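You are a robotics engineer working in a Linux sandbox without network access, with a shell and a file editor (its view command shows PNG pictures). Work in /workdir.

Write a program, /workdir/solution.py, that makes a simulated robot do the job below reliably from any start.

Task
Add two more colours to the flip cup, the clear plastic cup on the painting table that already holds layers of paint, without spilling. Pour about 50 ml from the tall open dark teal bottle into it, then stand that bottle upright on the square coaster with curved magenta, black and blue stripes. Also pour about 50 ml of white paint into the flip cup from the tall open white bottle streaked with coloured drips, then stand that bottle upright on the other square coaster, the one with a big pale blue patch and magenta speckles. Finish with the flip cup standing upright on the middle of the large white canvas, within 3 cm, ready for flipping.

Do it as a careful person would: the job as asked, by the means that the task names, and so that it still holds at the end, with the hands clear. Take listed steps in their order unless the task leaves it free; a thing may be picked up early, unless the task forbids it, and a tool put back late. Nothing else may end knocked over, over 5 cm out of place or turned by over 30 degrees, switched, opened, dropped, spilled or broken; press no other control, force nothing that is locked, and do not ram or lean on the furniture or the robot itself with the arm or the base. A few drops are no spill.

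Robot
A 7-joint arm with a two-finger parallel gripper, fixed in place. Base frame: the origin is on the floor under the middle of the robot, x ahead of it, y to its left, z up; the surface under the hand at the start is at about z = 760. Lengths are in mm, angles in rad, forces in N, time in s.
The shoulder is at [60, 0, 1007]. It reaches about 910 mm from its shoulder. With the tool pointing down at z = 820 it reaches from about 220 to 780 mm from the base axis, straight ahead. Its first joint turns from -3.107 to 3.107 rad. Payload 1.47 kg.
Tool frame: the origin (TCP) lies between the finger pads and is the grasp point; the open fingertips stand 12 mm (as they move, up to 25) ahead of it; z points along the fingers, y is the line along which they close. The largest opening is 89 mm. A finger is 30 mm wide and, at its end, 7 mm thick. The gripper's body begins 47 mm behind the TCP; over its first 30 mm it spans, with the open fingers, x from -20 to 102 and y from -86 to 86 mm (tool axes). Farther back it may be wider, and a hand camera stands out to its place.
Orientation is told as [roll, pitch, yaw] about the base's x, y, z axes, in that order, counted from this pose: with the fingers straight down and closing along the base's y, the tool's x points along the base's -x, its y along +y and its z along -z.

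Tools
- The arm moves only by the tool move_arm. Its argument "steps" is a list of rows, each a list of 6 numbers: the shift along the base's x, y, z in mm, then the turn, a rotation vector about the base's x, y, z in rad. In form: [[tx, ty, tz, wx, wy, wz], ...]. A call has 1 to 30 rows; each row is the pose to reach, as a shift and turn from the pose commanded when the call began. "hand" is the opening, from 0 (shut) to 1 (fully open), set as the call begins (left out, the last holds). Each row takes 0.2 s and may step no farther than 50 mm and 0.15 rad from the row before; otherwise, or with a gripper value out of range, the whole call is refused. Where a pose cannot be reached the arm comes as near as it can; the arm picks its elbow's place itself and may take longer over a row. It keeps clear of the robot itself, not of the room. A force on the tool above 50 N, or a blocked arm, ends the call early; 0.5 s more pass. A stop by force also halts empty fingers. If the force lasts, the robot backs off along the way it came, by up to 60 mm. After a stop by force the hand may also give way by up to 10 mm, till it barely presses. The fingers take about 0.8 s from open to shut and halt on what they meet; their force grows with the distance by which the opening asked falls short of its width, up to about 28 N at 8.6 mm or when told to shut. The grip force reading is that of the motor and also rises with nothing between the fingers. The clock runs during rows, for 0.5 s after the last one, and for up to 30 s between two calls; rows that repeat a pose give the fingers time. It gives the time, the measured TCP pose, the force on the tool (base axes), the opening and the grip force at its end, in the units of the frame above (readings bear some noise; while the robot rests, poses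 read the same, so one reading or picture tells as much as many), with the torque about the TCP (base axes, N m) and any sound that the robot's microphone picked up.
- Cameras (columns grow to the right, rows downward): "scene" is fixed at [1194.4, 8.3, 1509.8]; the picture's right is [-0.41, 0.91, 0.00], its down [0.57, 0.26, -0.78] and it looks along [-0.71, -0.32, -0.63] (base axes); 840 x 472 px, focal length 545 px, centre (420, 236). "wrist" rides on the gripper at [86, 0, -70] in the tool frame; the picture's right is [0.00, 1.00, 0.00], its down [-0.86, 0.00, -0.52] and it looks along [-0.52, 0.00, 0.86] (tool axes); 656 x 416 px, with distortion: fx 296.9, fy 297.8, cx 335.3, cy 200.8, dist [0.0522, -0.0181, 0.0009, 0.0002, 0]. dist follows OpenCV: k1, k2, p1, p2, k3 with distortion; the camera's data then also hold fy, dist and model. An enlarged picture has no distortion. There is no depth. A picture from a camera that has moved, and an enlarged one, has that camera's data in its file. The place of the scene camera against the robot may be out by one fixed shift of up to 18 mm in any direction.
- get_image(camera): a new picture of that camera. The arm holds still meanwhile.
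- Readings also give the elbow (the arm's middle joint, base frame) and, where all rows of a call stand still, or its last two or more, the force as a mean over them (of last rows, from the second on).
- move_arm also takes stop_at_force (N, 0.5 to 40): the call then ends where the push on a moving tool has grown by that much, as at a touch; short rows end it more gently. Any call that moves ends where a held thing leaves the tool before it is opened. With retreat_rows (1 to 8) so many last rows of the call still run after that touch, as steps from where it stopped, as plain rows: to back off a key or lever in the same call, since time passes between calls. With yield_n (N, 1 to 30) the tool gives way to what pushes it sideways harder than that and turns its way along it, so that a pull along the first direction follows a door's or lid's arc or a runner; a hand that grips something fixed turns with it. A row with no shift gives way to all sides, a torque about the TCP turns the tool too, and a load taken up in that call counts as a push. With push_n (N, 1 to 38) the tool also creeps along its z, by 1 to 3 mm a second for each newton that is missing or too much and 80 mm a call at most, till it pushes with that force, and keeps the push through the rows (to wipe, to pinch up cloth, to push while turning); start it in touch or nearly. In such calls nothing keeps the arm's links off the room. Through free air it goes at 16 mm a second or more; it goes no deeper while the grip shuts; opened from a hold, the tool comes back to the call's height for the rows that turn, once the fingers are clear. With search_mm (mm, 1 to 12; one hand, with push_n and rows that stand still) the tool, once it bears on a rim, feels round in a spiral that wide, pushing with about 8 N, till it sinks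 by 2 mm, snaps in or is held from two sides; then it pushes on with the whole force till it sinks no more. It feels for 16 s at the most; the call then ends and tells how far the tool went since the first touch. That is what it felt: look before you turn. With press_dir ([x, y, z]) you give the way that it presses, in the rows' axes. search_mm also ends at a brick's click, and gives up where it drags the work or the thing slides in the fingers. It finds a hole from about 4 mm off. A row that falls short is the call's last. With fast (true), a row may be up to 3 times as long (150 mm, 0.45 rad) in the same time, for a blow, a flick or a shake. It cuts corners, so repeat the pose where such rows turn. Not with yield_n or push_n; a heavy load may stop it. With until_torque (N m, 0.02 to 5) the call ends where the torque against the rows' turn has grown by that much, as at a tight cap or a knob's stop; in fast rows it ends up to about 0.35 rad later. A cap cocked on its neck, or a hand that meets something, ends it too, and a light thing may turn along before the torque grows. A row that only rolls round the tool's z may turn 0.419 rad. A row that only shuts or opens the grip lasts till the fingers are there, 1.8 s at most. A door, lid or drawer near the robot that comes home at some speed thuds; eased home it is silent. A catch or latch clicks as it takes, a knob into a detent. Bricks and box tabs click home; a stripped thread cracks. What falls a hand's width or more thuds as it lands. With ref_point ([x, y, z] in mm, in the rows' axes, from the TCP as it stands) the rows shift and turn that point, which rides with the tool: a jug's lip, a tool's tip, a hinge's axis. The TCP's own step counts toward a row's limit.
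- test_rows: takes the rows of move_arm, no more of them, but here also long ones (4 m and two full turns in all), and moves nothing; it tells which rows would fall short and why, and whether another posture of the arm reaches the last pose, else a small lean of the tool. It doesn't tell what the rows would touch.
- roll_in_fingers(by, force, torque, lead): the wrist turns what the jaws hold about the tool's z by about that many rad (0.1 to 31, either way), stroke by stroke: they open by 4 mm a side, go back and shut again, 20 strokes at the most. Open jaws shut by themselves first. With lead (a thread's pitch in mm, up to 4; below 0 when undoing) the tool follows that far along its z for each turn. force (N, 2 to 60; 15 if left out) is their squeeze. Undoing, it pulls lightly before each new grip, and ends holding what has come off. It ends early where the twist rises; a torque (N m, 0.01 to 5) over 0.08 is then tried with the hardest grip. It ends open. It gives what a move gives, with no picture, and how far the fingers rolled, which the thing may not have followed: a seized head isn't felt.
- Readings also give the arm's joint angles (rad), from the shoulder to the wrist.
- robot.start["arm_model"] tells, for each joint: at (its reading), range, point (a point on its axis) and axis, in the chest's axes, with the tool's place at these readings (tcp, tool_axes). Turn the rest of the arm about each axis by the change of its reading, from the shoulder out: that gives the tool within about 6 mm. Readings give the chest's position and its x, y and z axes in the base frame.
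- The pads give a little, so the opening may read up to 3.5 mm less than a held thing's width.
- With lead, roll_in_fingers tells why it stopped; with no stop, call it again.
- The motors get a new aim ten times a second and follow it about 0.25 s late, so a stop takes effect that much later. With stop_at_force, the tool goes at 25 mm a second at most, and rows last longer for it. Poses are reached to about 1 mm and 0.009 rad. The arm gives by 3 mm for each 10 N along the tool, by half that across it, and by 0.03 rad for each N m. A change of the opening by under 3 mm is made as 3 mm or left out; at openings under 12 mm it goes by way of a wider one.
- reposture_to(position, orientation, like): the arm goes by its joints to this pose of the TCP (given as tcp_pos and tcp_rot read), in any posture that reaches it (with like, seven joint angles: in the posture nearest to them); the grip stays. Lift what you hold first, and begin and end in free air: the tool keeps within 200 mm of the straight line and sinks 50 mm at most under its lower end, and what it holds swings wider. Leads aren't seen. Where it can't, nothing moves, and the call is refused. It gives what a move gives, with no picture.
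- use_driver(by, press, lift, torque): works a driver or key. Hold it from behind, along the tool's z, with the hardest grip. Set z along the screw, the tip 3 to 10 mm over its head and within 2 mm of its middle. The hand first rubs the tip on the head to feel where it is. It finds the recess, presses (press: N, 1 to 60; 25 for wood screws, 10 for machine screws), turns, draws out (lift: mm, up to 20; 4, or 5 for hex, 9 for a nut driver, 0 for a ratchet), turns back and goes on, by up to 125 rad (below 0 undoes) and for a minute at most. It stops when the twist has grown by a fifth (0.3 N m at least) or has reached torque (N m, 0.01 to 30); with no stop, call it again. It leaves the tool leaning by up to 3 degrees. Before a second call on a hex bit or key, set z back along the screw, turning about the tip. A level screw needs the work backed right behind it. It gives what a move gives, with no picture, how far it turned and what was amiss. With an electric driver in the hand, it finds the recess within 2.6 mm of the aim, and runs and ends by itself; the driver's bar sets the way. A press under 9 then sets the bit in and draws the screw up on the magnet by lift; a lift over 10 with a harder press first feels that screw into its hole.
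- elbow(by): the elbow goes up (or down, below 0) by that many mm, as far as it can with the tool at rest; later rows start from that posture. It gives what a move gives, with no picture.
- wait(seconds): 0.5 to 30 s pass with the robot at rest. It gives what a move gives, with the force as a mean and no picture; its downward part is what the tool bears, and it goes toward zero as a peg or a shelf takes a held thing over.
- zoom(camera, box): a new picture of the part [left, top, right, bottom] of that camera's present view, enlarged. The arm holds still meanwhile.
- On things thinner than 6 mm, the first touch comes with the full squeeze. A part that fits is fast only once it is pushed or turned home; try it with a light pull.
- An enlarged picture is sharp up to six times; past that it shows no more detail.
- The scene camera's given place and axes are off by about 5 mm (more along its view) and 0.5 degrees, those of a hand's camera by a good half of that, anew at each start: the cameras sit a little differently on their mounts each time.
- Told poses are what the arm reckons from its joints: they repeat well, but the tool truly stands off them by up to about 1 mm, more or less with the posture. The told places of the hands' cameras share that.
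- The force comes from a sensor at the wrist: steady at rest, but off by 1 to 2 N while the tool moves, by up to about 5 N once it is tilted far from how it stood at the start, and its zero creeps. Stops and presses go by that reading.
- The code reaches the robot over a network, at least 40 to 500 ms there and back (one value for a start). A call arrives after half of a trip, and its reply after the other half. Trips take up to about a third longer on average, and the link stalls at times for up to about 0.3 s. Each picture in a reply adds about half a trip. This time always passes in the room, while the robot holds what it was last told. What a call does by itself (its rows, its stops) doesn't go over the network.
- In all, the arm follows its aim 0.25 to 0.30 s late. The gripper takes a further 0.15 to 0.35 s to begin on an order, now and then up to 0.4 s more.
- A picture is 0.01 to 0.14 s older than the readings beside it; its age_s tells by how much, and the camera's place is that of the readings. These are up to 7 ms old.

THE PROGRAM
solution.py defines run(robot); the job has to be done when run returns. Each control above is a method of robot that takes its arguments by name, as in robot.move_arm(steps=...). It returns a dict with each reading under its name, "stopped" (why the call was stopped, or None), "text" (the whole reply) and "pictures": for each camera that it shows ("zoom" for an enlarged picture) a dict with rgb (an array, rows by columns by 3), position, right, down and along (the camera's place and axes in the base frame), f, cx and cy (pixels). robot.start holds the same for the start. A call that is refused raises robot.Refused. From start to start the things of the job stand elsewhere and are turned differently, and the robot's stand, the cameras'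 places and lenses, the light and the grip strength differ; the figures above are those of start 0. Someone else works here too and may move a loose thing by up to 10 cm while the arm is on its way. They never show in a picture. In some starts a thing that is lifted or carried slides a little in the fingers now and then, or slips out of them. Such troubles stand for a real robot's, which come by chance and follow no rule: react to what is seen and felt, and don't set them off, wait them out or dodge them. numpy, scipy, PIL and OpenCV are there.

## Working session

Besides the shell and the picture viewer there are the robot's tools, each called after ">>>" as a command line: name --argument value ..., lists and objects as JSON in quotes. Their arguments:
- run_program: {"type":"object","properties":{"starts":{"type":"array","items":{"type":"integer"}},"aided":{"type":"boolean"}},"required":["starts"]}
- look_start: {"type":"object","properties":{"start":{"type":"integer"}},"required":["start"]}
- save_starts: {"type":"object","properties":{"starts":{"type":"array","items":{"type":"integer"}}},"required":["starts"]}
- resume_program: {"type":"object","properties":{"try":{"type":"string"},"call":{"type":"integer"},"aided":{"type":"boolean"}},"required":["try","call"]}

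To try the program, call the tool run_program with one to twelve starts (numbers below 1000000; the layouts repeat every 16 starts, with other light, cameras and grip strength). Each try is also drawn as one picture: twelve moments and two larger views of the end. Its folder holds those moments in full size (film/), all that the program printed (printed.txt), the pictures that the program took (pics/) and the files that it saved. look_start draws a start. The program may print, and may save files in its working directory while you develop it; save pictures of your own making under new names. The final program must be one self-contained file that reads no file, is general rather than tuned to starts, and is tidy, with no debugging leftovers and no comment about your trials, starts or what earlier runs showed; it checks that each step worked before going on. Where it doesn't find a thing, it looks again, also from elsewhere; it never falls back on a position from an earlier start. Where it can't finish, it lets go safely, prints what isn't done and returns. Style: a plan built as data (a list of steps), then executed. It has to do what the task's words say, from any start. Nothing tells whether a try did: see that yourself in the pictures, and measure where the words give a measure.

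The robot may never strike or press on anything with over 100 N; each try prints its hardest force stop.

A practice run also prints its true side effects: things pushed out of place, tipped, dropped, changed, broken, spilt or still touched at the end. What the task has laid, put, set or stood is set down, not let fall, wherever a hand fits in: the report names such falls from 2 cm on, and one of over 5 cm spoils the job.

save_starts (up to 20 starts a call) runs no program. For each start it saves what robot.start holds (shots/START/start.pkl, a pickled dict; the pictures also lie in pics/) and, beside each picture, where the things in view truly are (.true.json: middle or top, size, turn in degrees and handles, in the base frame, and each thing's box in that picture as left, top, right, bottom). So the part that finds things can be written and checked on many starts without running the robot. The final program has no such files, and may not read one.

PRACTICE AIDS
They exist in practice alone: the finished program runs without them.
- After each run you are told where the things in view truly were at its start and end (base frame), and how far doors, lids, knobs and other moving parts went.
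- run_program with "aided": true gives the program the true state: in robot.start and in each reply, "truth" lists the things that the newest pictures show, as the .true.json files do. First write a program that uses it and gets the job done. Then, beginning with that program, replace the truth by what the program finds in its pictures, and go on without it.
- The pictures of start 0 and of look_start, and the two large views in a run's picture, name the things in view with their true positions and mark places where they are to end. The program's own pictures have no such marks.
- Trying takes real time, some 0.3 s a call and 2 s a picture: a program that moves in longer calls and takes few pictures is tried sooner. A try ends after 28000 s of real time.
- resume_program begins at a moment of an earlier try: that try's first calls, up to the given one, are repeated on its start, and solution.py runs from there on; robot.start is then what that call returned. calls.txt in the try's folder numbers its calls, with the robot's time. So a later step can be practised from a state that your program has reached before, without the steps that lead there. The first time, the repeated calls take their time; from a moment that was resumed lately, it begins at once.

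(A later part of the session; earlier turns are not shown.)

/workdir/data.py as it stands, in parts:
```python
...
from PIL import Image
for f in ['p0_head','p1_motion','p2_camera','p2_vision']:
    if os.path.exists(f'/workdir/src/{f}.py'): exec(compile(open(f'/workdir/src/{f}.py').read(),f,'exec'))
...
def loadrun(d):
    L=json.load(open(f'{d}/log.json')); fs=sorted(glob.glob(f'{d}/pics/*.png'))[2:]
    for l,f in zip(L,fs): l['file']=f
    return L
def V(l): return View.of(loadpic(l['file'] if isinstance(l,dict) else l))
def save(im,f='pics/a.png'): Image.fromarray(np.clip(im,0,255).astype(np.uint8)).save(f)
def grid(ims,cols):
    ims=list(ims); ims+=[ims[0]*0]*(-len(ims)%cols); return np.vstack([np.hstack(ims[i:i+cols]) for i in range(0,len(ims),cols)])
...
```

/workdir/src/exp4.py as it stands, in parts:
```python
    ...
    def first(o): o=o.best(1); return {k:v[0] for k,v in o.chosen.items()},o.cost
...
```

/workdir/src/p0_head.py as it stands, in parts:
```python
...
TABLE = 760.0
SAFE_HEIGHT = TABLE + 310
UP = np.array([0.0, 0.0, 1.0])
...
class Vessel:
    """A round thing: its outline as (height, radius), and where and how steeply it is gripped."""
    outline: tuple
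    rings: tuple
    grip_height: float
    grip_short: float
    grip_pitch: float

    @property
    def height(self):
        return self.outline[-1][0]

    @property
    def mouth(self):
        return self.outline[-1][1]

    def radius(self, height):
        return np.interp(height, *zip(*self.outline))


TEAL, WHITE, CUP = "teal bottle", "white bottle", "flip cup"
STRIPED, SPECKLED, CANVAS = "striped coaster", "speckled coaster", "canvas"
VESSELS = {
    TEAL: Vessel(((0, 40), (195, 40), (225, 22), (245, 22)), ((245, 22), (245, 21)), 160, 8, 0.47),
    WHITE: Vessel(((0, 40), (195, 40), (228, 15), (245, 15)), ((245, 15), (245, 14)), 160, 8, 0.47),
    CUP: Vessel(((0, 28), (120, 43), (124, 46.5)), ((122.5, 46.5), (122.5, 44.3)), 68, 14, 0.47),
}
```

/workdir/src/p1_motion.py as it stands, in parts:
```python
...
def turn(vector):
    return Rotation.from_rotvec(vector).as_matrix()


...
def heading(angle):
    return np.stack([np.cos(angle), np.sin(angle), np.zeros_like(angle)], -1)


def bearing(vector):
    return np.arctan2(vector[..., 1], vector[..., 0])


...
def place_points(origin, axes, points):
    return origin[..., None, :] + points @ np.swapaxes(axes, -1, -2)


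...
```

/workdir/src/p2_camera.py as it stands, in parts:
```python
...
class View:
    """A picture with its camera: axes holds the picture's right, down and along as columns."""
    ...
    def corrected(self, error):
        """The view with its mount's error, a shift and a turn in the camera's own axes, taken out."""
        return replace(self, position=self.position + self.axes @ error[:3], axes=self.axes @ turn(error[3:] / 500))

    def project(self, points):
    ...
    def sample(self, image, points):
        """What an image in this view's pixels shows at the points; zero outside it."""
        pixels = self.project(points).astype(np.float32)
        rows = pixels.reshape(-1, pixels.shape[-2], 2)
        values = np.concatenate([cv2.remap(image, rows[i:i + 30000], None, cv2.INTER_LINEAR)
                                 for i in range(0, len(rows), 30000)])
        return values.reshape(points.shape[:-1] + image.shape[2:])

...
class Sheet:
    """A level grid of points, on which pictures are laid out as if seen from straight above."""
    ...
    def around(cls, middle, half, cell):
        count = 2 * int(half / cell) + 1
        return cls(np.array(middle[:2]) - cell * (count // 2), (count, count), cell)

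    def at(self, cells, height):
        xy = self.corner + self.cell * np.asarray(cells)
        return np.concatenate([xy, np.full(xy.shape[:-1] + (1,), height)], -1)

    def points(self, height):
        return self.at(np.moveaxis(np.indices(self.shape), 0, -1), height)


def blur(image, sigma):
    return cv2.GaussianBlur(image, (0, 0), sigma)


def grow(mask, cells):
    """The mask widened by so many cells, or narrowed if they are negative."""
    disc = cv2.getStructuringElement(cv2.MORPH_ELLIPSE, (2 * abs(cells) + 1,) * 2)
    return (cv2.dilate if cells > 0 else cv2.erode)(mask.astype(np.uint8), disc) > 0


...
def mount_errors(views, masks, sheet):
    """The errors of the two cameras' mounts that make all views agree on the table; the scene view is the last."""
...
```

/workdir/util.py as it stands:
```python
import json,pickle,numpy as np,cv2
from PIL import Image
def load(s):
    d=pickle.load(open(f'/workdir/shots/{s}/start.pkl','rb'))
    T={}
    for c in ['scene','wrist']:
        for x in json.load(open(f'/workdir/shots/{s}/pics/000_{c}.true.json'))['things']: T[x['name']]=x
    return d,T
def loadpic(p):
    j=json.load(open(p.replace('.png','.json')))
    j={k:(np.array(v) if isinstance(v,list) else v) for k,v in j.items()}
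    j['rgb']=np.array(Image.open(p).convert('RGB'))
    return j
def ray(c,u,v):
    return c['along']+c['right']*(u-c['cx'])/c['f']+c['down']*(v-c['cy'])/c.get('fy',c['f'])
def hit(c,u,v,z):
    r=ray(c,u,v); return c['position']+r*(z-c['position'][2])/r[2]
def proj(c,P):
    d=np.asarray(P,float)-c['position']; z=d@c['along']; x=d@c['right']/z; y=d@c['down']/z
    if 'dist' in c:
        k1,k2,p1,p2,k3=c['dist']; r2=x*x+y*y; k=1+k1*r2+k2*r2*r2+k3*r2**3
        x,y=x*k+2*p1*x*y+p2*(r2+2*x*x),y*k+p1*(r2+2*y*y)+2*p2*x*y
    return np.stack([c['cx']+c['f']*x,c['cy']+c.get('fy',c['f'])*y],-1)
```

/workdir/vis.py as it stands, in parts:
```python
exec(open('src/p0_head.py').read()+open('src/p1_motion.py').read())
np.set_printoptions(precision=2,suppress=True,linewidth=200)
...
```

```bash
cd /workdir; cat >> data.py <<'E'
NAMES={TEAL:'teal paint bottle',WHITE:'white paint bottle',CUP:'flip cup',STRIPED:'magenta and black coaster',SPECKLED:'pale blue and magenta coaster',CANVAS:'large canvas face'}
RUNS2=sorted(glob.glob('runs/011_*'))
def survey2(d):
    L=loadrun(d); e,s,op=pickle.load(open(f'{d}/cal.pkl','rb')); vs=[V(l).corrected(e) for l in L if l['tag']=='survey']; sc=V(f'{d}/pics/000_scene.png').corrected(s)
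    T=json.load(open(f'{d}/truth.json')); return vs,op,sc,T
def P(T,n): t=T[NAMES.get(n,n)]; return np.array(t.get('centre',t.get('top')),float)
E
cat > t1.py <<'E'
exec(open('data.py').read())
ms=[]
for d in RUNS2:
    L=loadrun(d); vs=[V(l) for l in L if l['tag']=='survey']; sc=V(f'{d}/pics/000_scene.png'); t0=time.time()
    g=np.array([v.rgb.mean(2) for v in vs]); hi=blur(np.percentile(g,90,axis=0).astype(np.float32),1.5); ms.append(cv2.resize(hi,(328,208)))
    fingers=hi<0.5*np.median(hi); op=(~grow(fingers,4)).astype(np.float32)
    mid=sc.hit(np.array([0,0,1.]),TABLE); sh=Sheet.around(mid,750,2.5)
    e,s=mount_errors(vs[::2]+[sc],[op]*len(vs[::2])+[np.ones(sc.rgb.shape[:2],np.float32)],sh); t1=time.time()-t0
    e1,_=mount_errors(vs[1::2]+[sc],[op]*len(vs[::2])+[np.ones(sc.rgb.shape[:2],np.float32)],sh)
    print(d[-7:],len(vs),e,e1-e,s,round(t1,1),flush=True); pickle.dump((e,s,op),open(f'{d}/cal.pkl','wb'))
vs,op,sc,T=survey2(RUNS2[1]); save(grid([cv2.resize(v.rgb*(0.5+0.5*op[...,None]),(437,277),interpolation=cv2.INTER_AREA) for v in vs[::2]],4))
E
python3 t1.py
```

```text
start16 18 [ 2.08  3.49  6.86  1.92 -1.06 -2.08] [-0.12 -0.02  0.05  0.04 -0.03 -0.04] [  2.05 -15.33  -3.65   0.58   3.77  -3.2 ] 2.4
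start17 24 [ 5.38  3.48  8.81  0.56 -1.88 -1.23] [ 0.42  0.37  0.22  0.24 -0.15 -0.01] [-7.45 -5.45 -4.04  5.22  0.86 -1.93] 3.0
start18 20 [-0.27 -0.33  2.27  1.25  1.2   0.7 ] [-0.05  0.33 -0.09  0.37 -0.21 -0.35] [  0.01 -10.1   -7.02  -1.97   0.34  -4.71] 2.3
start19 20 [ 1.49  0.9   8.88  1.83 -0.45 -0.31] [ 0.06 -0.14 -0.01 -0.11 -0.07 -0.19] [  0.22   1.16 -11.11  -4.27   2.5   -1.62] 2.4
start20 24 [ 0.29 -1.16  4.49  1.53 -0.96  0.11] [ 0.25  0.56  0.29  0.26 -0.01  0.07] [ -1.53   1.73 -17.92   2.12   2.36   0.9 ] 3.7
start23 16 [ 1.24  0.5   2.58 -1.55  2.16  0.61] [ 0.11  0.29  0.03  0.25 -0.16 -0.43] [ -1.24  -6.99 -18.5   -0.56  -2.29   4.54] 2.3
start24 16 [-0.85  0.5  -5.86 -0.35  0.67 -2.35] [0.42 0.06 0.03 0.   0.04 0.1 ] [-2.57 -9.15 -0.23  2.45 -1.23  1.81] 1.7
start27 20 [ 2.59 -2.75  1.89  1.91  0.08  0.17] [-0.32 -0.24 -0.02 -0.31  0.05 -0.14] [-8.88 -9.11 -0.29  0.08 -1.72 -2.1 ] 2.5
```

View /workdir/pics/a.png

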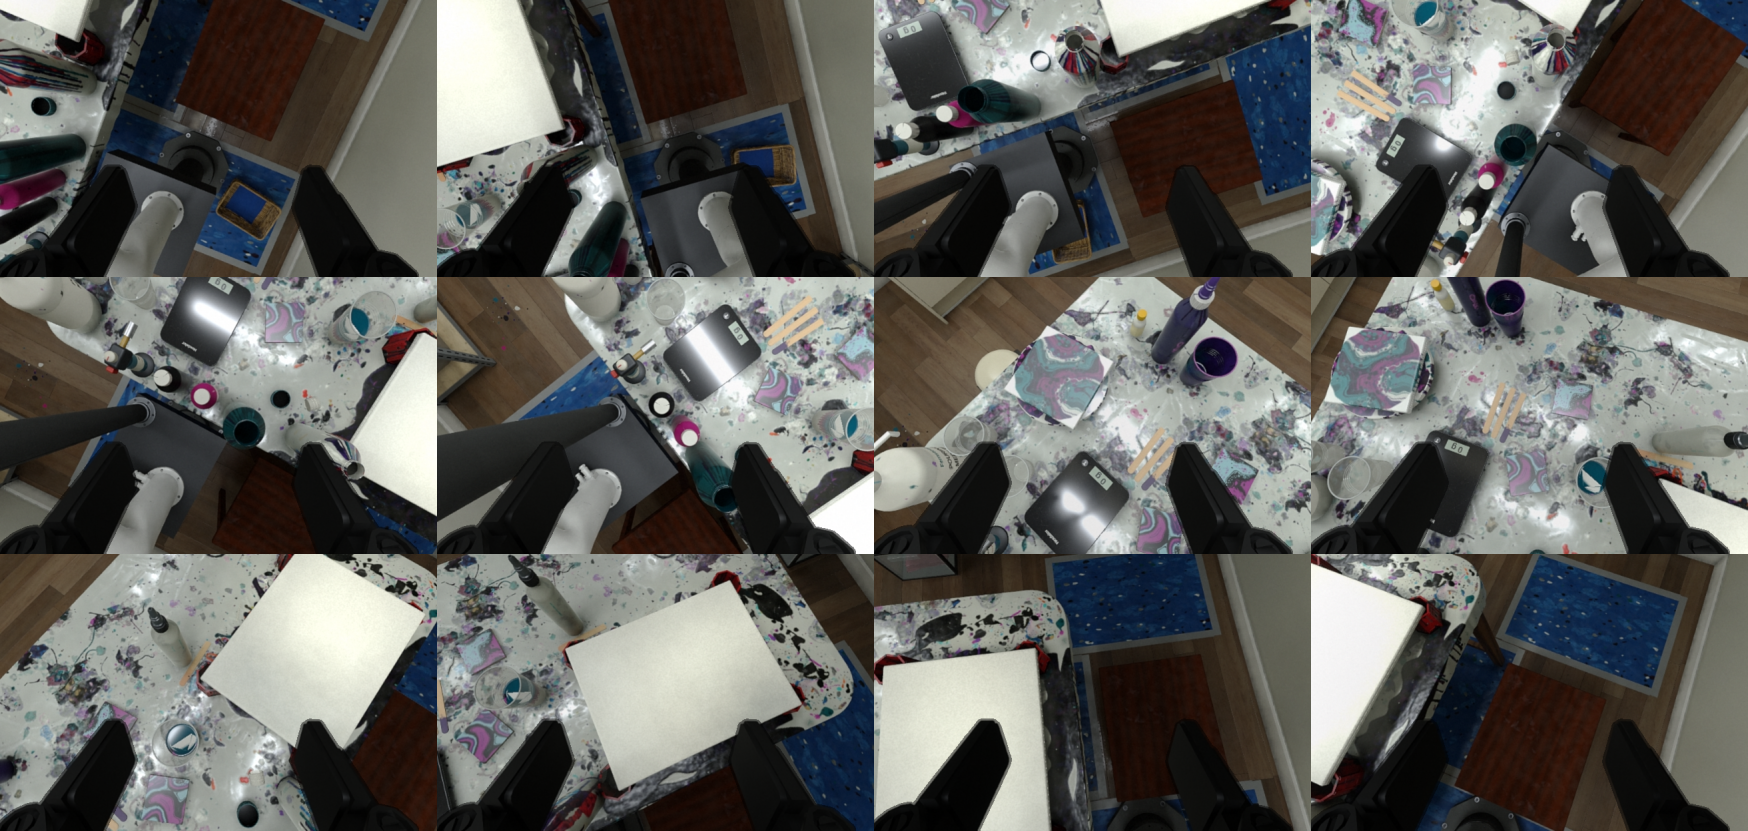

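```bash
cd /workdir; cat > src/p2_relief.py <<'E'

# ---------------------------------------------------------------- heights from pairs of pictures

def stereo(a, b, open_to):
    """The points that two views from one height both show, and the same as a map of heights seen from the first."""
    cell, above = 2.0, a.position[2] - TABLE
    base = np.linalg.norm(b.position - a.position)
    frame = turn(bearing(b.position - a.position) * UP)
    middle = a.hit(UP, TABLE)
    sheet = Sheet(np.array([-720.0, -520.0]), (720, 600), cell) if frame[:, 1] @ a.axes[:, 1] < 0 else Sheet(np.array([-720.0, -680.0]), (720, 600), cell)
    points = middle + np.swapaxes(sheet.points(0), 0, 1) @ frame.T
    images = [np.clip(70 * np.log(view.sample(view.rgb, points) + 10) - 160, 0, 255).astype(np.uint8) for view in (a, b)]
    seen = [view.sample(open_to, points) > 0.99 for view in (a, b)]
    least = -int(0.62 * base / cell) - 2
    count = (int(base * 320 / (above - 320) / cell) - least + 15) // 16 * 16
    matcher = cv2.StereoSGBM_create(least, count, 5, P1=600, P2=3000, disp12MaxDiff=1, uniquenessRatio=10,
                                    speckleWindowSize=60, speckleRange=1, mode=cv2.STEREO_SGBM_MODE_HH4)
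    shift = matcher.compute(*images) / 16
    rows, columns = np.indices(shift.shape)
    sound = (shift >= least) & seen[0] & seen[1][rows, np.clip(columns - shift.round().astype(int), 0, shift.shape[1] - 1)]
    surface = a.position + (points - a.position) * (base / np.maximum(base + shift * cell, 1))[..., None]
    heights = np.where(sound, surface[..., 2] - TABLE, 999).astype(np.float32)
    pixels = a.project(points)
    return surface, sound, images[0], pixels
E
cat > t5.py <<'E'
exec(open('data.py').read()); exec(open('src/p2_relief.py').read())
import sys
vs,op,sc,T=survey2(RUNS2[int(sys.argv[1])]); ims=[]; t0=time.time()
for a,b in zip(vs[::2],vs[1::2]):
    X,ok,im,_=stereo(a,b,op); hm=cv2.applyColorMap(np.clip((X[...,2]-TABLE+30)*255/300,0,255).astype(np.uint8),cv2.COLORMAP_TURBO)[...,::-1]
    ims.append(cv2.resize(np.where(ok[...,None],0.6*hm+0.4*im,0.5*im),(480,400)))
print(time.time()-t0); save(grid(ims,4))
E
python3 t5.py 1
```

```text
6.8648834228515625
```

View /workdir/pics/a.png

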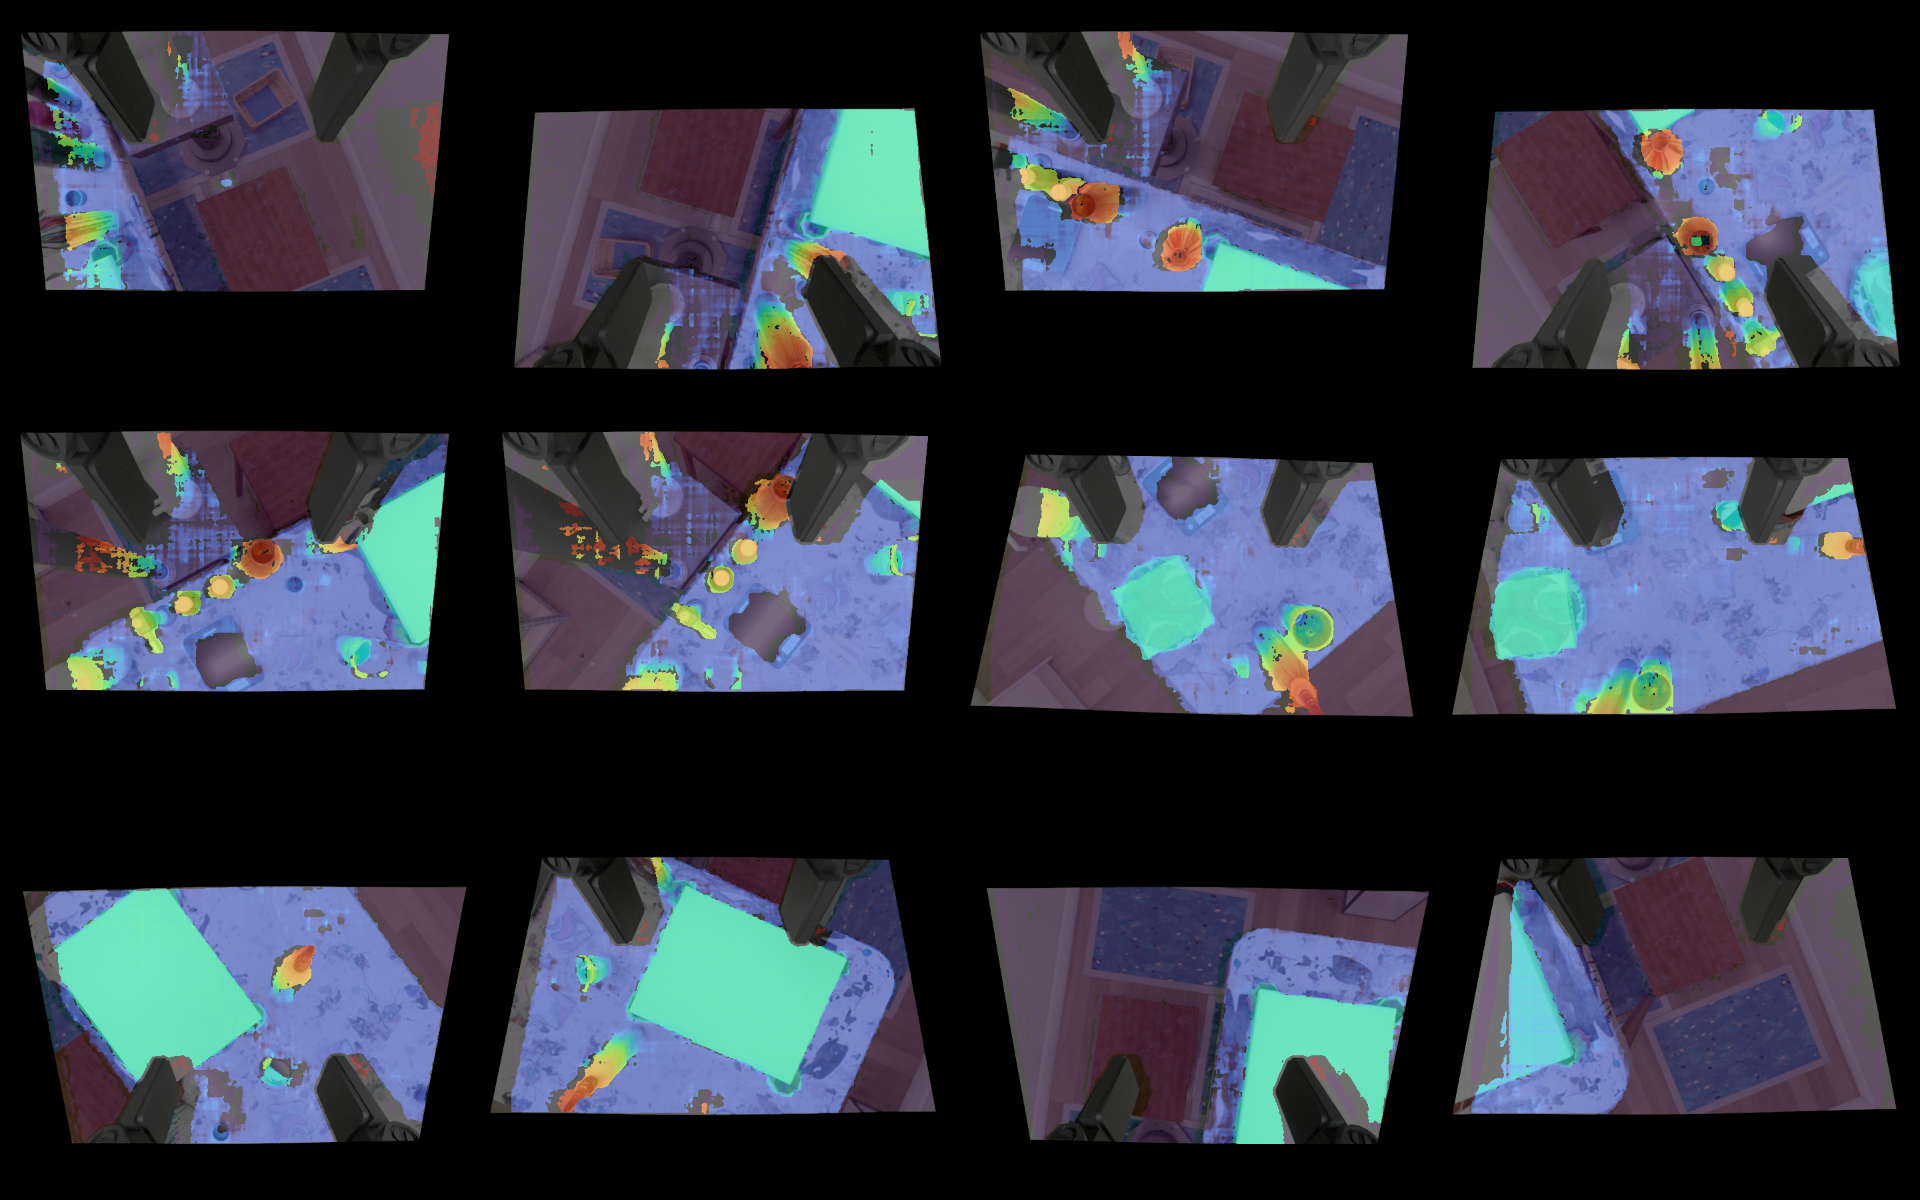

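```bash
cd /workdir; cat > src/p2_relief.py <<'E'

# ---------------------------------------------------------------- heights from pairs of pictures

def stereo(a, b, open_to):
    """The points that two views side by side both show: a view straight down that holds them, NaN where unsure."""
    focal, shape = 280.0, (470, 740)
    base = np.linalg.norm(b.position - a.position)
    across = (b.position - a.position) / base
    down = np.cross(across, UP) / np.linalg.norm(across[:2])
    axes = np.column_stack([across, down, np.cross(across, down)])
    along = a.axes[:, 2] @ axes
    centre = np.array(shape[::-1]) / 2 - 1.3 * focal * along[:2] / along[2]
    rows, columns = np.indices(shape)
    rays = np.dstack([(columns - centre[0]) / focal, (rows - centre[1]) / focal, np.ones(shape)]) @ axes.T
    images = [np.clip(70 * np.log(view.sample(view.rgb, view.position + rays) + 10) - 160, 0, 255).astype(np.uint8)
              for view in (a, b)]
    seen = [view.sample(open_to, view.position + rays) > 0.99 for view in (a, b)]
    matcher = cv2.StereoSGBM_create(4, 64, 5, P1=600, P2=3000, disp12MaxDiff=1, uniquenessRatio=10,
                                    speckleWindowSize=60, speckleRange=1, mode=cv2.STEREO_SGBM_MODE_HH4)
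    shift = matcher.compute(*images) / 16
    sound = (shift >= 4) & seen[0] & seen[1][rows, np.maximum(columns - shift.round().astype(int), 0)]
    points = a.position + rays * np.where(sound, focal * base / np.maximum(shift, 1), np.nan)[..., None]
    return View(points.astype(np.float32), a.position, axes, np.full(2, focal), centre, np.zeros(5))


def relief(clouds, sheet):
    """How high things stand on each cell of the sheet; what no view shows to be free counts as taken."""
    levels = np.arange(0, SAFE_HEIGHT - TABLE, sheet.cell)
    voxels = (sheet.points(TABLE)[:, :, None] + levels[:, None] * UP).astype(np.float32)
    free, taken = np.zeros((2,) + voxels.shape[:3], np.int16)
    for cloud in clouds:
        heights = cloud.rgb[..., 2] - TABLE
        depth = np.nan_to_num(1000 - ndimage.maximum_filter(np.nan_to_num(heights, nan=1000), 3))
        free += 1000 - cloud.sample(depth, voxels.reshape(sheet.shape[0], -1, 3)).reshape(free.shape) < levels - 8
        cells = np.round((cloud.rgb[heights > 0] - np.append(sheet.corner, TABLE)) / sheet.cell).astype(int)
        cells = cells[((cells >= 0) & (cells < free.shape)).all(1)]
        taken += np.bincount(np.ravel_multi_index(cells.T, free.shape), minlength=free.size).reshape(free.shape) >= 5
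    clear = (free > 0) & (free >= taken)
    lowest = np.where(clear.any(2), levels[clear.argmax(2)] - 15, levels[-1])
    solid = (taken >= 2) & (taken > free)
    highest = (solid * levels).max(2)
    return lowest, highest
E
cat > t5.py <<'E'
exec(open('data.py').read()); exec(open('src/p2_relief.py').read())
import sys
ims=[]
def col(h): return cv2.resize(cv2.applyColorMap(np.clip((h+20)*255/330,0,255).astype(np.uint8),cv2.COLORMAP_TURBO)[...,::-1],None,fx=3,fy=3,interpolation=cv2.INTER_NEAREST)
for i in sys.argv[1:]:
    vs,op,sc,T=survey2(RUNS2[int(i)]); t0=time.time()
    cl=[stereo(a,b,op) for a,b in zip(vs[::2],vs[1::2])]; t1=time.time()
    sh=Sheet.around(np.mean([v.position for v in vs],0),750,10.); lo,hi=relief(cl,sh); print(t1-t0,time.time()-t1)
    ims+=[col(lo),col(hi)]
save(grid(ims,4))
E
python3 t5.py 1 2 3 7
```

```text
5.5421319007873535 2.134199619293213
3.988255262374878 1.3840582370758057
3.6410040855407715 1.5732393264770508
3.816312313079834 1.3762459754943848
```

View /workdir/pics/a.png

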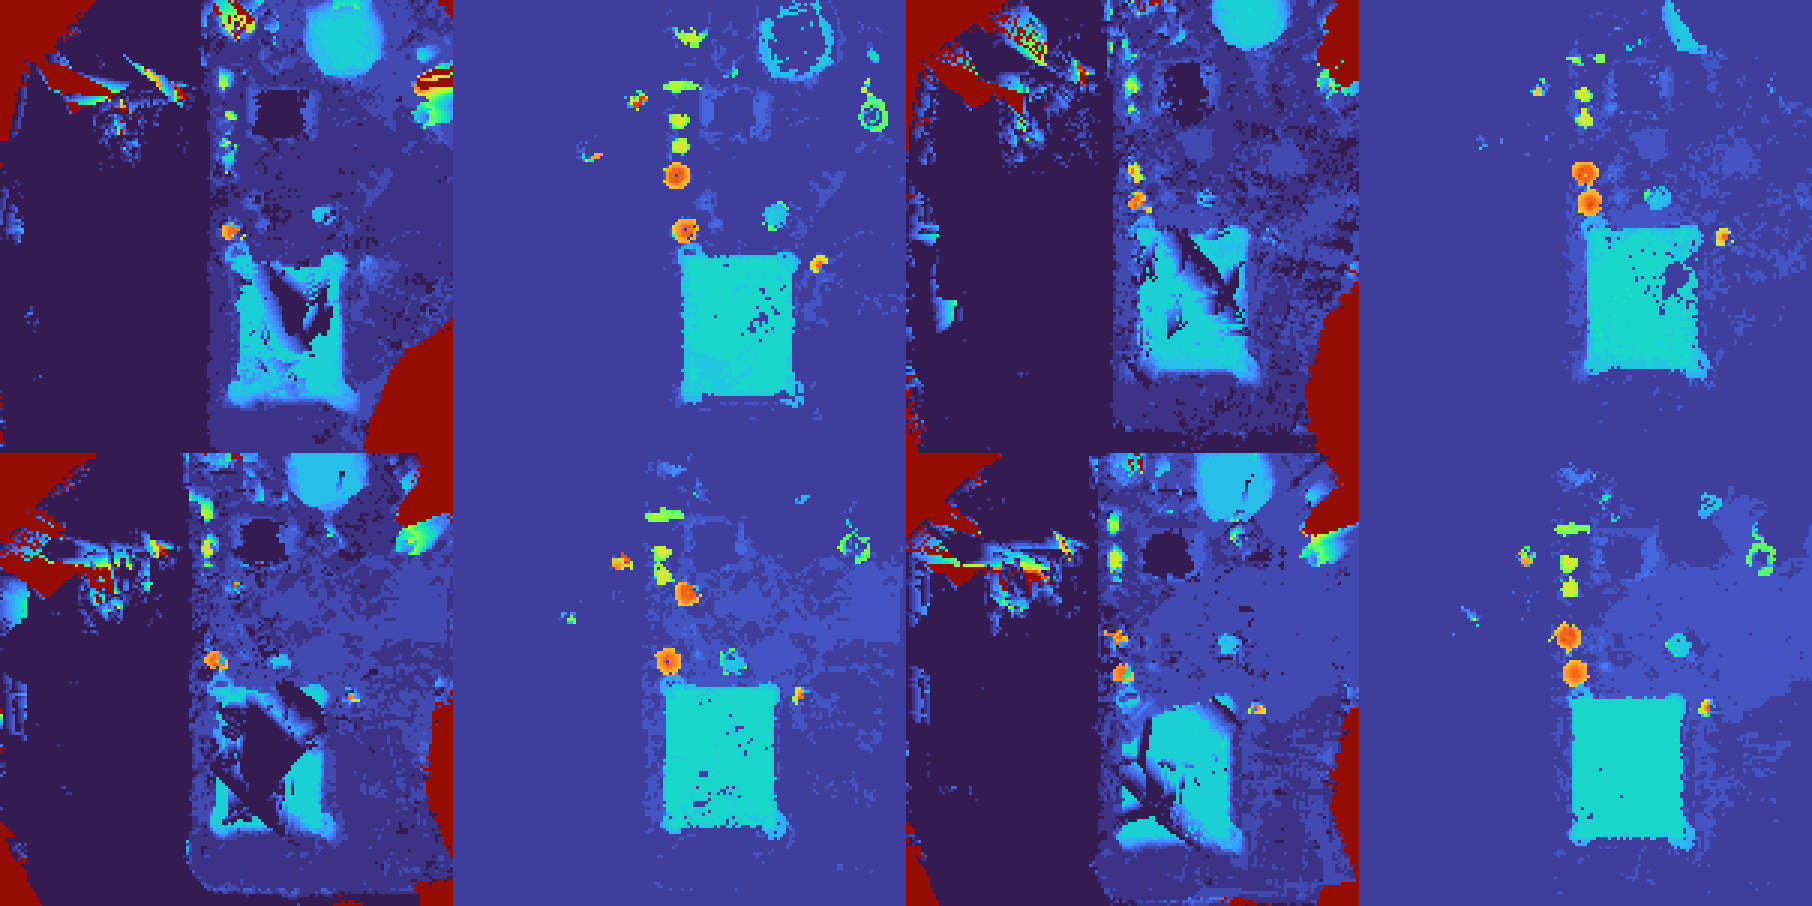

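```bash
cd /workdir; cat > t6.py <<'E'
exec(open('data.py').read()); exec(open('src/p2_relief.py').read())
for d in RUNS2:
    vs,op,sc,T=survey2(d); cl=[stereo(a,b,op) for a,b in zip(vs[::2],vs[1::2])]
    sh=Sheet.around(np.mean([v.position for v in vs],0),750,10.); lo,hi=relief(cl,sh)
    pickle.dump(([(c.rgb[...,2].astype(np.float16),c.position,c.axes,c.focal,c.centre) for c in cl],sh.corner,lo,hi),open(f'{d}/rel.pkl','wb'))
E
python3 t6.py; cat > t7.py <<'E'
exec(open('data.py').read())
ims=[]
for d in RUNS2:
    vs,op,sc,T=survey2(d); cl,corner,lo,hi=pickle.load(open(f'{d}/rel.pkl','rb')); cl=[View(c[0].astype(np.float32),*c[1:],np.zeros(5)) for c in cl]
    sh=Sheet.around((P(T,STRIPED)+P(T,SPECKLED))/2,350,1.5); pts=sh.points(TABLE+7); st=[]
    for v,c in zip(vs[::2],cl):
        ok=(v.sample(op,pts)>0.99)&(c.sample(grow(c.rgb>TABLE+35,3).astype(np.float32),pts)==0)
        st.append(np.where(ok[...,None],v.sample(v.rgb,pts),np.nan))
    st=np.array(st); n=np.isfinite(st[...,0]).sum(0); order=np.argsort(st.min(3),0); k=np.maximum(0,(n-1)//3)
    m=np.take_along_axis(st,np.take_along_axis(order,k[None],0)[...,None],0)[0]
    st.sort(0); m=np.take_along_axis(st,k[None,...,None],0)[0]
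    ims.append(np.nan_to_num(m))
save(grid(ims,4))
E
python3 t7.py
```

```text
(no output)
```

View /workdir/pics/a.png

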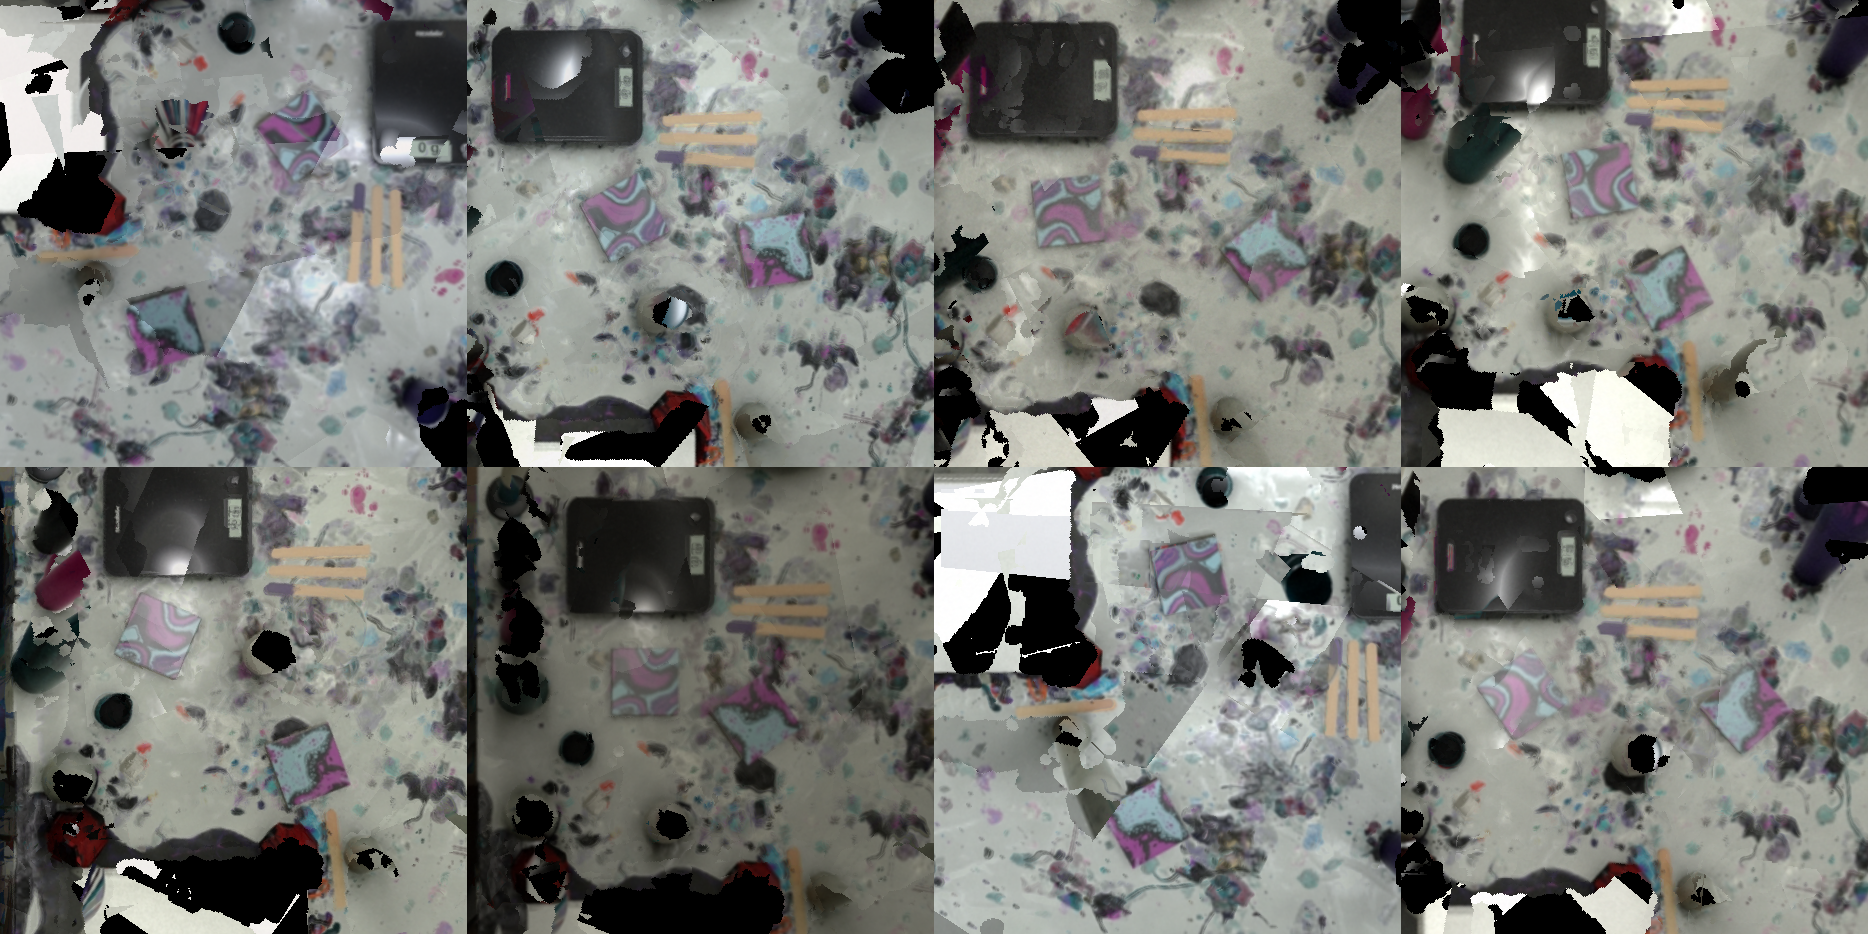

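```bash
cd /workdir; python3 - <<'E'
s=open('src/p0_head.py').read()
s=s.replace('''    """A round thing: its outline as (height, radius), and where and how steeply it is gripped."""
    outline: tuple
    rings: tuple
''','''    """A round thing: its outline and its rim as (height, radius), and where and how steeply it is gripped."""
    outline: tuple
    rim: tuple
''')
s=s.replace("((245, 22), (245, 21))","(244.5, 20.2)").replace("((245, 15), (245, 14))","(244.5, 13.5)").replace("((122.5, 46.5), (122.5, 44.3))","(122.5, 45.5)")
s+="COASTER_SIDE, COASTER_TOP = 100.0, TABLE + 7\n"
open('src/p0_head.py','w').write(s)
E
cat > src/p2_vision.py <<'E'

# ---------------------------------------------------------------- finding things by their outlines

CIRCLE = heading(np.linspace(0, 2 * np.pi, 60, endpoint=False))
SQUARE = np.concatenate([np.array([(0.5, t, 0) for t in np.linspace(-0.47, 0.47, 15)]) @ turn(k * np.pi / 2 * UP).T
                         for k in range(4)])


class Sight:
    """A view, the part of it that the hand leaves open, and its edges, blurred and sharp."""

    def __init__(self, view, open_to):
        self.view, self.open_to = view, open_to
        self.edges = [self.edge_field(sigma) for sigma in (2.0, 1.0)]

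    def edge_field(self, sigma):
        """For each pixel the direction of the edge through it as a doubled angle, long where the edge is clear."""
        image = blur(np.log(self.view.rgb + 20), sigma)
        gx, gy = (cv2.Sobel(image, cv2.CV_32F, *order, scale=sigma / 8) for order in ((1, 0), (0, 1)))
        xx, yy, xy = ((a * b).mean(2) for a, b in ((gx, gx), (gy, gy), (gx, gy)))
        strength = np.sqrt(xx + yy) + 1e-6
        scale = self.open_to / (strength * (strength + 0.02))
        return np.dstack([(yy - xx) * scale, -2 * xy * scale, self.open_to])

    def support(self, outlines, sharp):
        """How much of each closed line of points lies along edges, and how much of it is in view at all."""
        pixels = self.view.project(outlines)
        tangent = (np.roll(pixels, -1, -2) - np.roll(pixels, 1, -2)) @ (1, 1j)
        doubled = (tangent / (np.abs(tangent) + 1e-9)) ** 2
        found = self.view.sample(self.edges[sharp], outlines)
        return (found[..., 0] * doubled.real + found[..., 1] * doubled.imag).mean(-1), found[..., 2].mean(-1)


def outline_score(sights, outlines, sharp):
    support, seen = np.sum([sight.support(outlines, sharp) for sight in sights], 0)
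    return support / np.maximum(seen, 0.3 + 0.15 * len(sights))


def lattice(*axes):
    """All combinations of steps, each axis given as (reach, step)."""
    steps = [np.arange(-reach, reach + step / 2, step) for reach, step in axes]
    return np.stack(np.meshgrid(*steps, indexing="ij"), -1).reshape(-1, len(axes))


def peaks(places, scores, apart, count):
    """The indices of the best places that lie apart from each other."""
    scores, found = scores.copy(), []
    while len(found) < count and len(scores) and np.isfinite(scores.max()):
        found.append(scores.argmax())
        scores[np.linalg.norm(places[:, :2] - places[found[-1], :2], axis=1) < apart] = -np.inf
    return found


def find_rims(name, sights, feet, count):
    """The best places for an upright vessel near the given ones, by its rim: a list of (score, foot)."""
    height, radius = VESSELS[name].rim
    rim = radius * CIRCLE + height * UP
    found = []
    for index in peaks(feet, outline_score(sights, feet[:, None] + rim, False), 12, count):
        foot = feet[index]
        for reach, step in ((4, 1), (0.75, 0.25)):
            near = foot + lattice((reach, step), (reach, step), (0, 1))
            scores = outline_score(sights, near[:, None] + rim, True)
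            foot = near[scores.argmax()]
        found.append((scores.max(), foot))
    return sorted(found, key=lambda pair: -pair[0])
E
cat >> data.py <<'E'
def rel(d):
    cl,corner,lo,hi=pickle.load(open(f'{d}/rel.pkl','rb')); return [View(c[0].astype(np.float32),*c[1:],np.zeros(5)) for c in cl],Sheet(corner,lo.shape,10.),lo,hi
E
cat > t8.py <<'E'
exec(open('data.py').read())
for d in RUNS2:
    vs,op,sc,T=survey2(d); cl,sh,lo,hi=rel(d); S=[Sight(v,op) for v in vs[::2]]; print(d)
    for n in VESSELS:
        t0=time.time(); m=(hi>=190) if n!=CUP else (hi>=40)&(hi<=130); 
        if n==CUP: m&=~grow(grow(m,-6),7)
        m=grow(m,1)
        feet=(sh.points(TABLE)[m][:,None]+lattice((3.3,3.3),(3.3,3.3),(0,1))).reshape(-1,3)
        f=find_rims(n,S,feet,5); print(' ',n,len(feet),'%.1fs'%(time.time()-t0),' '.join('%.2f (%.1f,%.1f)'%(s,*(p-P(T,n))[:2]) for s,p in f[:3]))
E
python3 t8.py
```

```text
runs/011_start16
  teal bottle 1422 0.3s 0.78 (-0.1,0.4) 0.29 (31.2,19.9) 0.29 (38.2,-92.7)
  white bottle 1422 0.2s 0.52 (-16.3,144.2) 0.38 (433.9,-92.3) 0.35 (19.3,151.2)
  flip cup 15255 3.4s 0.86 (390.6,378.7) 0.58 (-0.6,1.4) 0.30 (-253.9,299.3)
runs/011_start17
  teal bottle 2088 0.4s 0.85 (-0.1,0.5) 0.36 (156.9,5.2) 0.33 (164.2,0.3)
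  white bottle 2088 0.5s 0.51 (0.5,0.5) 0.40 (-21.3,-25.6) 0.39 (-176.3,-31.2)
  flip cup 12834 2.8s 0.87 (-329.5,325.4) 0.76 (-326.8,320.7) 0.75 (-334.0,324.0)
runs/011_start18
  teal bottle 1845 0.3s 0.82 (-0.4,1.8) 0.51 (4.1,0.6) 0.32 (64.8,14.5)
  white bottle 1845 0.3s 0.62 (-0.4,1.3) 0.47 (-104.0,-14.2) 0.43 (-99.7,-24.5)
  flip cup 11223 2.0s 0.48 (-1.4,1.3) 0.47 (-361.5,395.1) 0.29 (-354.9,395.6)
runs/011_start19
  teal bottle 2043 0.4s 0.85 (1.1,0.3) 0.28 (178.5,-46.9) 0.26 (198.3,-83.4)
  white bottle 2043 0.4s 0.60 (-0.5,-0.6) 0.47 (-53.5,21.4) 0.38 (-227.7,70.6)
  flip cup 11655 2.1s 0.87 (-384.2,411.6) 0.83 (-384.7,407.1) 0.79 (-380.8,407.8)
runs/011_start20
  teal bottle 1827 0.5s 0.88 (-0.8,0.5) 0.27 (161.7,13.6) 0.22 (137.9,60.5)
  white bottle 1827 0.4s 0.62 (-0.3,0.9) 0.38 (-169.1,-38.4) 0.36 (-165.9,-52.1)
  flip cup 20133 6.4s 0.60 (-0.6,0.3) 0.60 (-190.1,329.8) 0.46 (-195.4,337.0)
runs/011_start23
  teal bottle 1827 0.3s 0.81 (-1.5,1.4) 0.27 (-42.0,-4.3) 0.26 (188.0,-17.3)
  white bottle 1827 0.3s 0.60 (-1.5,0.7) 0.36 (-55.2,5.5) 0.35 (-197.6,-18.2)
  flip cup 8703 1.5s 0.91 (-391.0,420.9) 0.84 (-393.9,420.4) 0.55 (-1.4,0.3)
runs/011_start24
  teal bottle 567 0.2s 0.86 (1.3,1.5) 0.24 (464.5,-246.6) 0.15 (465.5,-233.0)
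  white bottle 567 0.2s 0.45 (-35.0,142.6) 0.31 (435.0,-106.9) 0.27 (430.3,-101.1)
  flip cup 10782 1.8s 0.88 (291.2,206.0) 0.61 (-1.0,1.0) 0.45 (297.9,207.2)
runs/011_start27
  teal bottle 2007 0.3s 0.83 (0.6,1.3) 0.22 (101.2,0.7) 0.21 (146.9,3.7)
  white bottle 2007 0.4s 0.64 (0.6,1.0) 0.37 (117.1,409.5) 0.36 (-128.3,-27.2)
  flip cup 7200 1.3s 0.90 (-286.9,277.7) 0.50 (1.3,1.5) 0.38 (-296.3,270.2)
```

```bash
cd /workdir; cat >> src/p2_vision.py <<'E'


def tints(rgb):
    """How magenta and how pale blue white-balanced colours are, each from 0 to 1."""
    red, green, blue = np.moveaxis(np.log(rgb + 15), -1, 0)
    return np.clip((np.minimum(red, blue) - green) / 0.12, 0, 1), np.clip((np.minimum(green, blue) - red) / 0.10, 0, 1)


def mosaic(sights, clouds, sheet, height):
    """A plane seen from above, put together from the views that show it unhidden, with little of their glare."""
    points = sheet.points(height)
    layers = []
    for sight, cloud in zip(sights, clouds):
        hiding = grow(cloud.rgb[..., 2] > height + 30, 3).astype(np.float32)
        shown = (sight.view.sample(sight.open_to, points) > 0.99) & (cloud.sample(hiding, points) == 0)
        layers.append(np.where(shown[..., None], sight.view.sample(sight.view.rgb, points), np.nan).astype(np.float16))
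    layers = np.sort(layers, 0)
    rank = np.maximum(0, (np.isfinite(layers).sum(0) - 1) // 3)
    return np.nan_to_num(np.take_along_axis(layers, rank[None], 0)[0].astype(np.float32))


def squares(poses, side):
    """The outlines of level squares, each given as (x, y, z, turn)."""
    return place_points(poses[:, :3], turn(poses[:, 3:] * UP), side * SQUARE)


def find_coasters(sights, image, sheet, bare):
    """Flat squares painted in magenta and pale blue: a list of (score, pose, how blue its middle is)."""
    image = image * (image[bare].mean() / np.median(image[bare], 0))
    magenta, blue = (tint * bare for tint in tints(blur(image, 0.8)))
    both = np.sqrt(blur(magenta, 25 / sheet.cell) * blur(blue, 25 / sheet.cell))
    painted = blur(np.maximum(magenta, blue), 6 / sheet.cell)
    places = sheet.points(COASTER_TOP)[::3, ::3].reshape(-1, 3)
    found = []
    for index in peaks(places, both[::3, ::3].ravel(), 80, 6):
        pose = np.append(places[index], 0)
        for sharp, shift, spin in ((False, (30, 3), (0.8, 0.08)), (True, (3, 0.75), (0.06, 0.02))):
            near = pose + lattice(shift, shift, (0, 1), spin)
            inside = sheet.read(painted, squares(near, 0.8 * COASTER_SIDE)).mean(-1)
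            scores = outline_score(sights, squares(near, COASTER_SIDE), sharp) * inside
            pose = near[scores.argmax()]
        middle = sheet.read(blur(blue - magenta, 14 / sheet.cell), pose[None, :3])[0]
        found.append((scores.max(), pose, middle, both[::3, ::3].ravel()[index], inside[scores.argmax()]))
    return sorted(found, key=lambda entry: -entry[0])
E
python3 - <<'E'
s=open('src/p2_camera.py').read()
s=s.replace('''        return self.at(np.moveaxis(np.indices(self.shape), 0, -1), height)
''','''        return self.at(np.moveaxis(np.indices(self.shape), 0, -1), height)

    def read(self, image, points):
        """The values of a map on this sheet under the points."""
        cells = np.round((points[..., :2] - self.corner) / self.cell).astype(int)
        return image[tuple(np.moveaxis(np.clip(cells, 0, np.array(self.shape) - 1), -1, 0))]
''')
open('src/p2_camera.py','w').write(s)
E
sed -i "s/for f in \['p0_head','p1_motion','p2_camera','p2_vision'\]/for f in ['p0_head','p1_motion','p2_camera','p2_relief','p2_vision']/" data.py
sed -i "s/View(c\[0\].astype(np.float32),\*c\[1:\]/View(np.dstack([c[0].astype(np.float32)]*3),*c[1:]/" data.py
cat > t8.py <<'E'
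exec(open('data.py').read())
for d in RUNS2:
    vs,op,sc,T=survey2(d); cl,sh,lo,hi=rel(d); S=[Sight(v,op) for v in vs[::2]]; t0=time.time()
    fine=Sheet.around(sh.at(np.array(sh.shape)//2,0),700,2.); im=mosaic(S,cl,fine,COASTER_TOP)
    bare=sh.read((np.maximum(lo,hi)<30)&grow(hi+(lo>-12)>0,3),fine.points(0))&(im.min(2)>0); t1=time.time()
    f=find_coasters(S,im,fine,bare); print(d,'%.1f %.1f'%(t1-t0,time.time()-t1))
    for s,p,m,b,i in f[:4]:
        n=min((STRIPED,SPECKLED),key=lambda n:np.linalg.norm(P(T,n)-p[:3])); print('   %.2f mid %.2f both %.2f in %.2f'%(s,m,b,i),n,(p[:3]-P(T,n))[:2],'%.0f'%((np.degrees(p[3])-T[NAMES[n]]['yaw']+45)%90-45))
E
python3 t8.py
```

```text
runs/011_start16 3.4 10.8
   0.44 mid 0.66 both 0.43 in 0.86 speckled coaster [-1.87  0.65] -1
   0.25 mid -0.52 both 0.34 in 0.66 striped coaster [-2.12  0.15] 1
   0.06 mid 0.01 both 0.19 in 0.51 speckled coaster [-568.87 -575.35] 16
   0.06 mid 0.13 both 0.17 in 0.43 striped coaster [ 36.13 -16.35] -25
runs/011_start17 3.7 15.1
   0.44 mid 0.64 both 0.41 in 0.82 speckled coaster [ 0.66 -0.26] 0
   0.29 mid -0.56 both 0.31 in 0.66 striped coaster [-0.34  0.24] 1
   0.12 mid 0.65 both 0.26 in 0.68 speckled coaster [-13.59  29.74] -39
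   0.11 mid -0.69 both 0.19 in 0.40 striped coaster [-534.34  -56.01] -29
runs/011_start18 3.1 11.8
   0.37 mid 0.50 both 0.38 in 0.84 speckled coaster [0.51 0.53] -0
   0.24 mid -0.53 both 0.32 in 0.64 striped coaster [-1.49  1.78] -0
   0.12 mid 0.60 both 0.24 in 0.67 speckled coaster [-39.24  10.28] -39
   0.11 mid 0.53 both 0.19 in 0.58 speckled coaster [ 28.26 201.53] 30
runs/011_start19 2.3 10.9
   0.42 mid 0.57 both 0.38 in 0.79 speckled coaster [1.75 0.33] -0
   0.23 mid -0.60 both 0.28 in 0.62 striped coaster [1.25 0.58] -2
   0.10 mid -0.49 both 0.26 in 0.45 speckled coaster [621.25 109.08] 30
   0.09 mid 0.36 both 0.23 in 0.26 speckled coaster [739.75 172.83] -33
runs/011_start20 3.4 13.7
   0.52 mid 0.60 both 0.40 in 0.83 speckled coaster [-0.34 -0.16] -1
   0.22 mid -0.59 both 0.23 in 0.50 striped coaster [-0.59  0.09] 1
   0.06 mid 0.10 both 0.20 in 0.34 striped coaster [-242.84 -266.16] 25
   0.06 mid -0.05 both 0.19 in 0.44 speckled coaster [ 628.16 -410.41] 30
runs/011_start23 2.5 10.5
   0.34 mid 0.61 both 0.40 in 0.80 speckled coaster [ 0.59 -1.03] 1
   0.22 mid -0.57 both 0.25 in 0.54 striped coaster [0.34 0.97] -0
   0.12 mid -0.04 both 0.15 in 0.46 speckled coaster [-74.41 -23.53] -32
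   0.07 mid 0.89 both 0.19 in 0.45 striped coaster [ 814.09 -275.03] 10
runs/011_start24 2.2 9.7
   0.46 mid 0.61 both 0.41 in 0.80 speckled coaster [-0.05  0.67] -0
   0.32 mid -0.60 both 0.28 in 0.68 striped coaster [-0.8   1.17] 1
   0.12 mid 0.39 both 0.23 in 0.51 speckled coaster [125.2  103.42] 38
   0.10 mid -0.58 both 0.18 in 0.51 striped coaster [14.95 -7.08] -14
runs/011_start27 3.4 12.9
   0.37 mid 0.48 both 0.37 in 0.76 speckled coaster [0.62 0.54] 0
   0.19 mid -0.56 both 0.24 in 0.47 striped coaster [0.87 0.29] 1
   0.09 mid -0.69 both 0.26 in 0.45 speckled coaster [745.37 -36.96] 23
   0.08 mid 0.39 both 0.24 in 0.30 speckled coaster [869.87  23.79] 43
```

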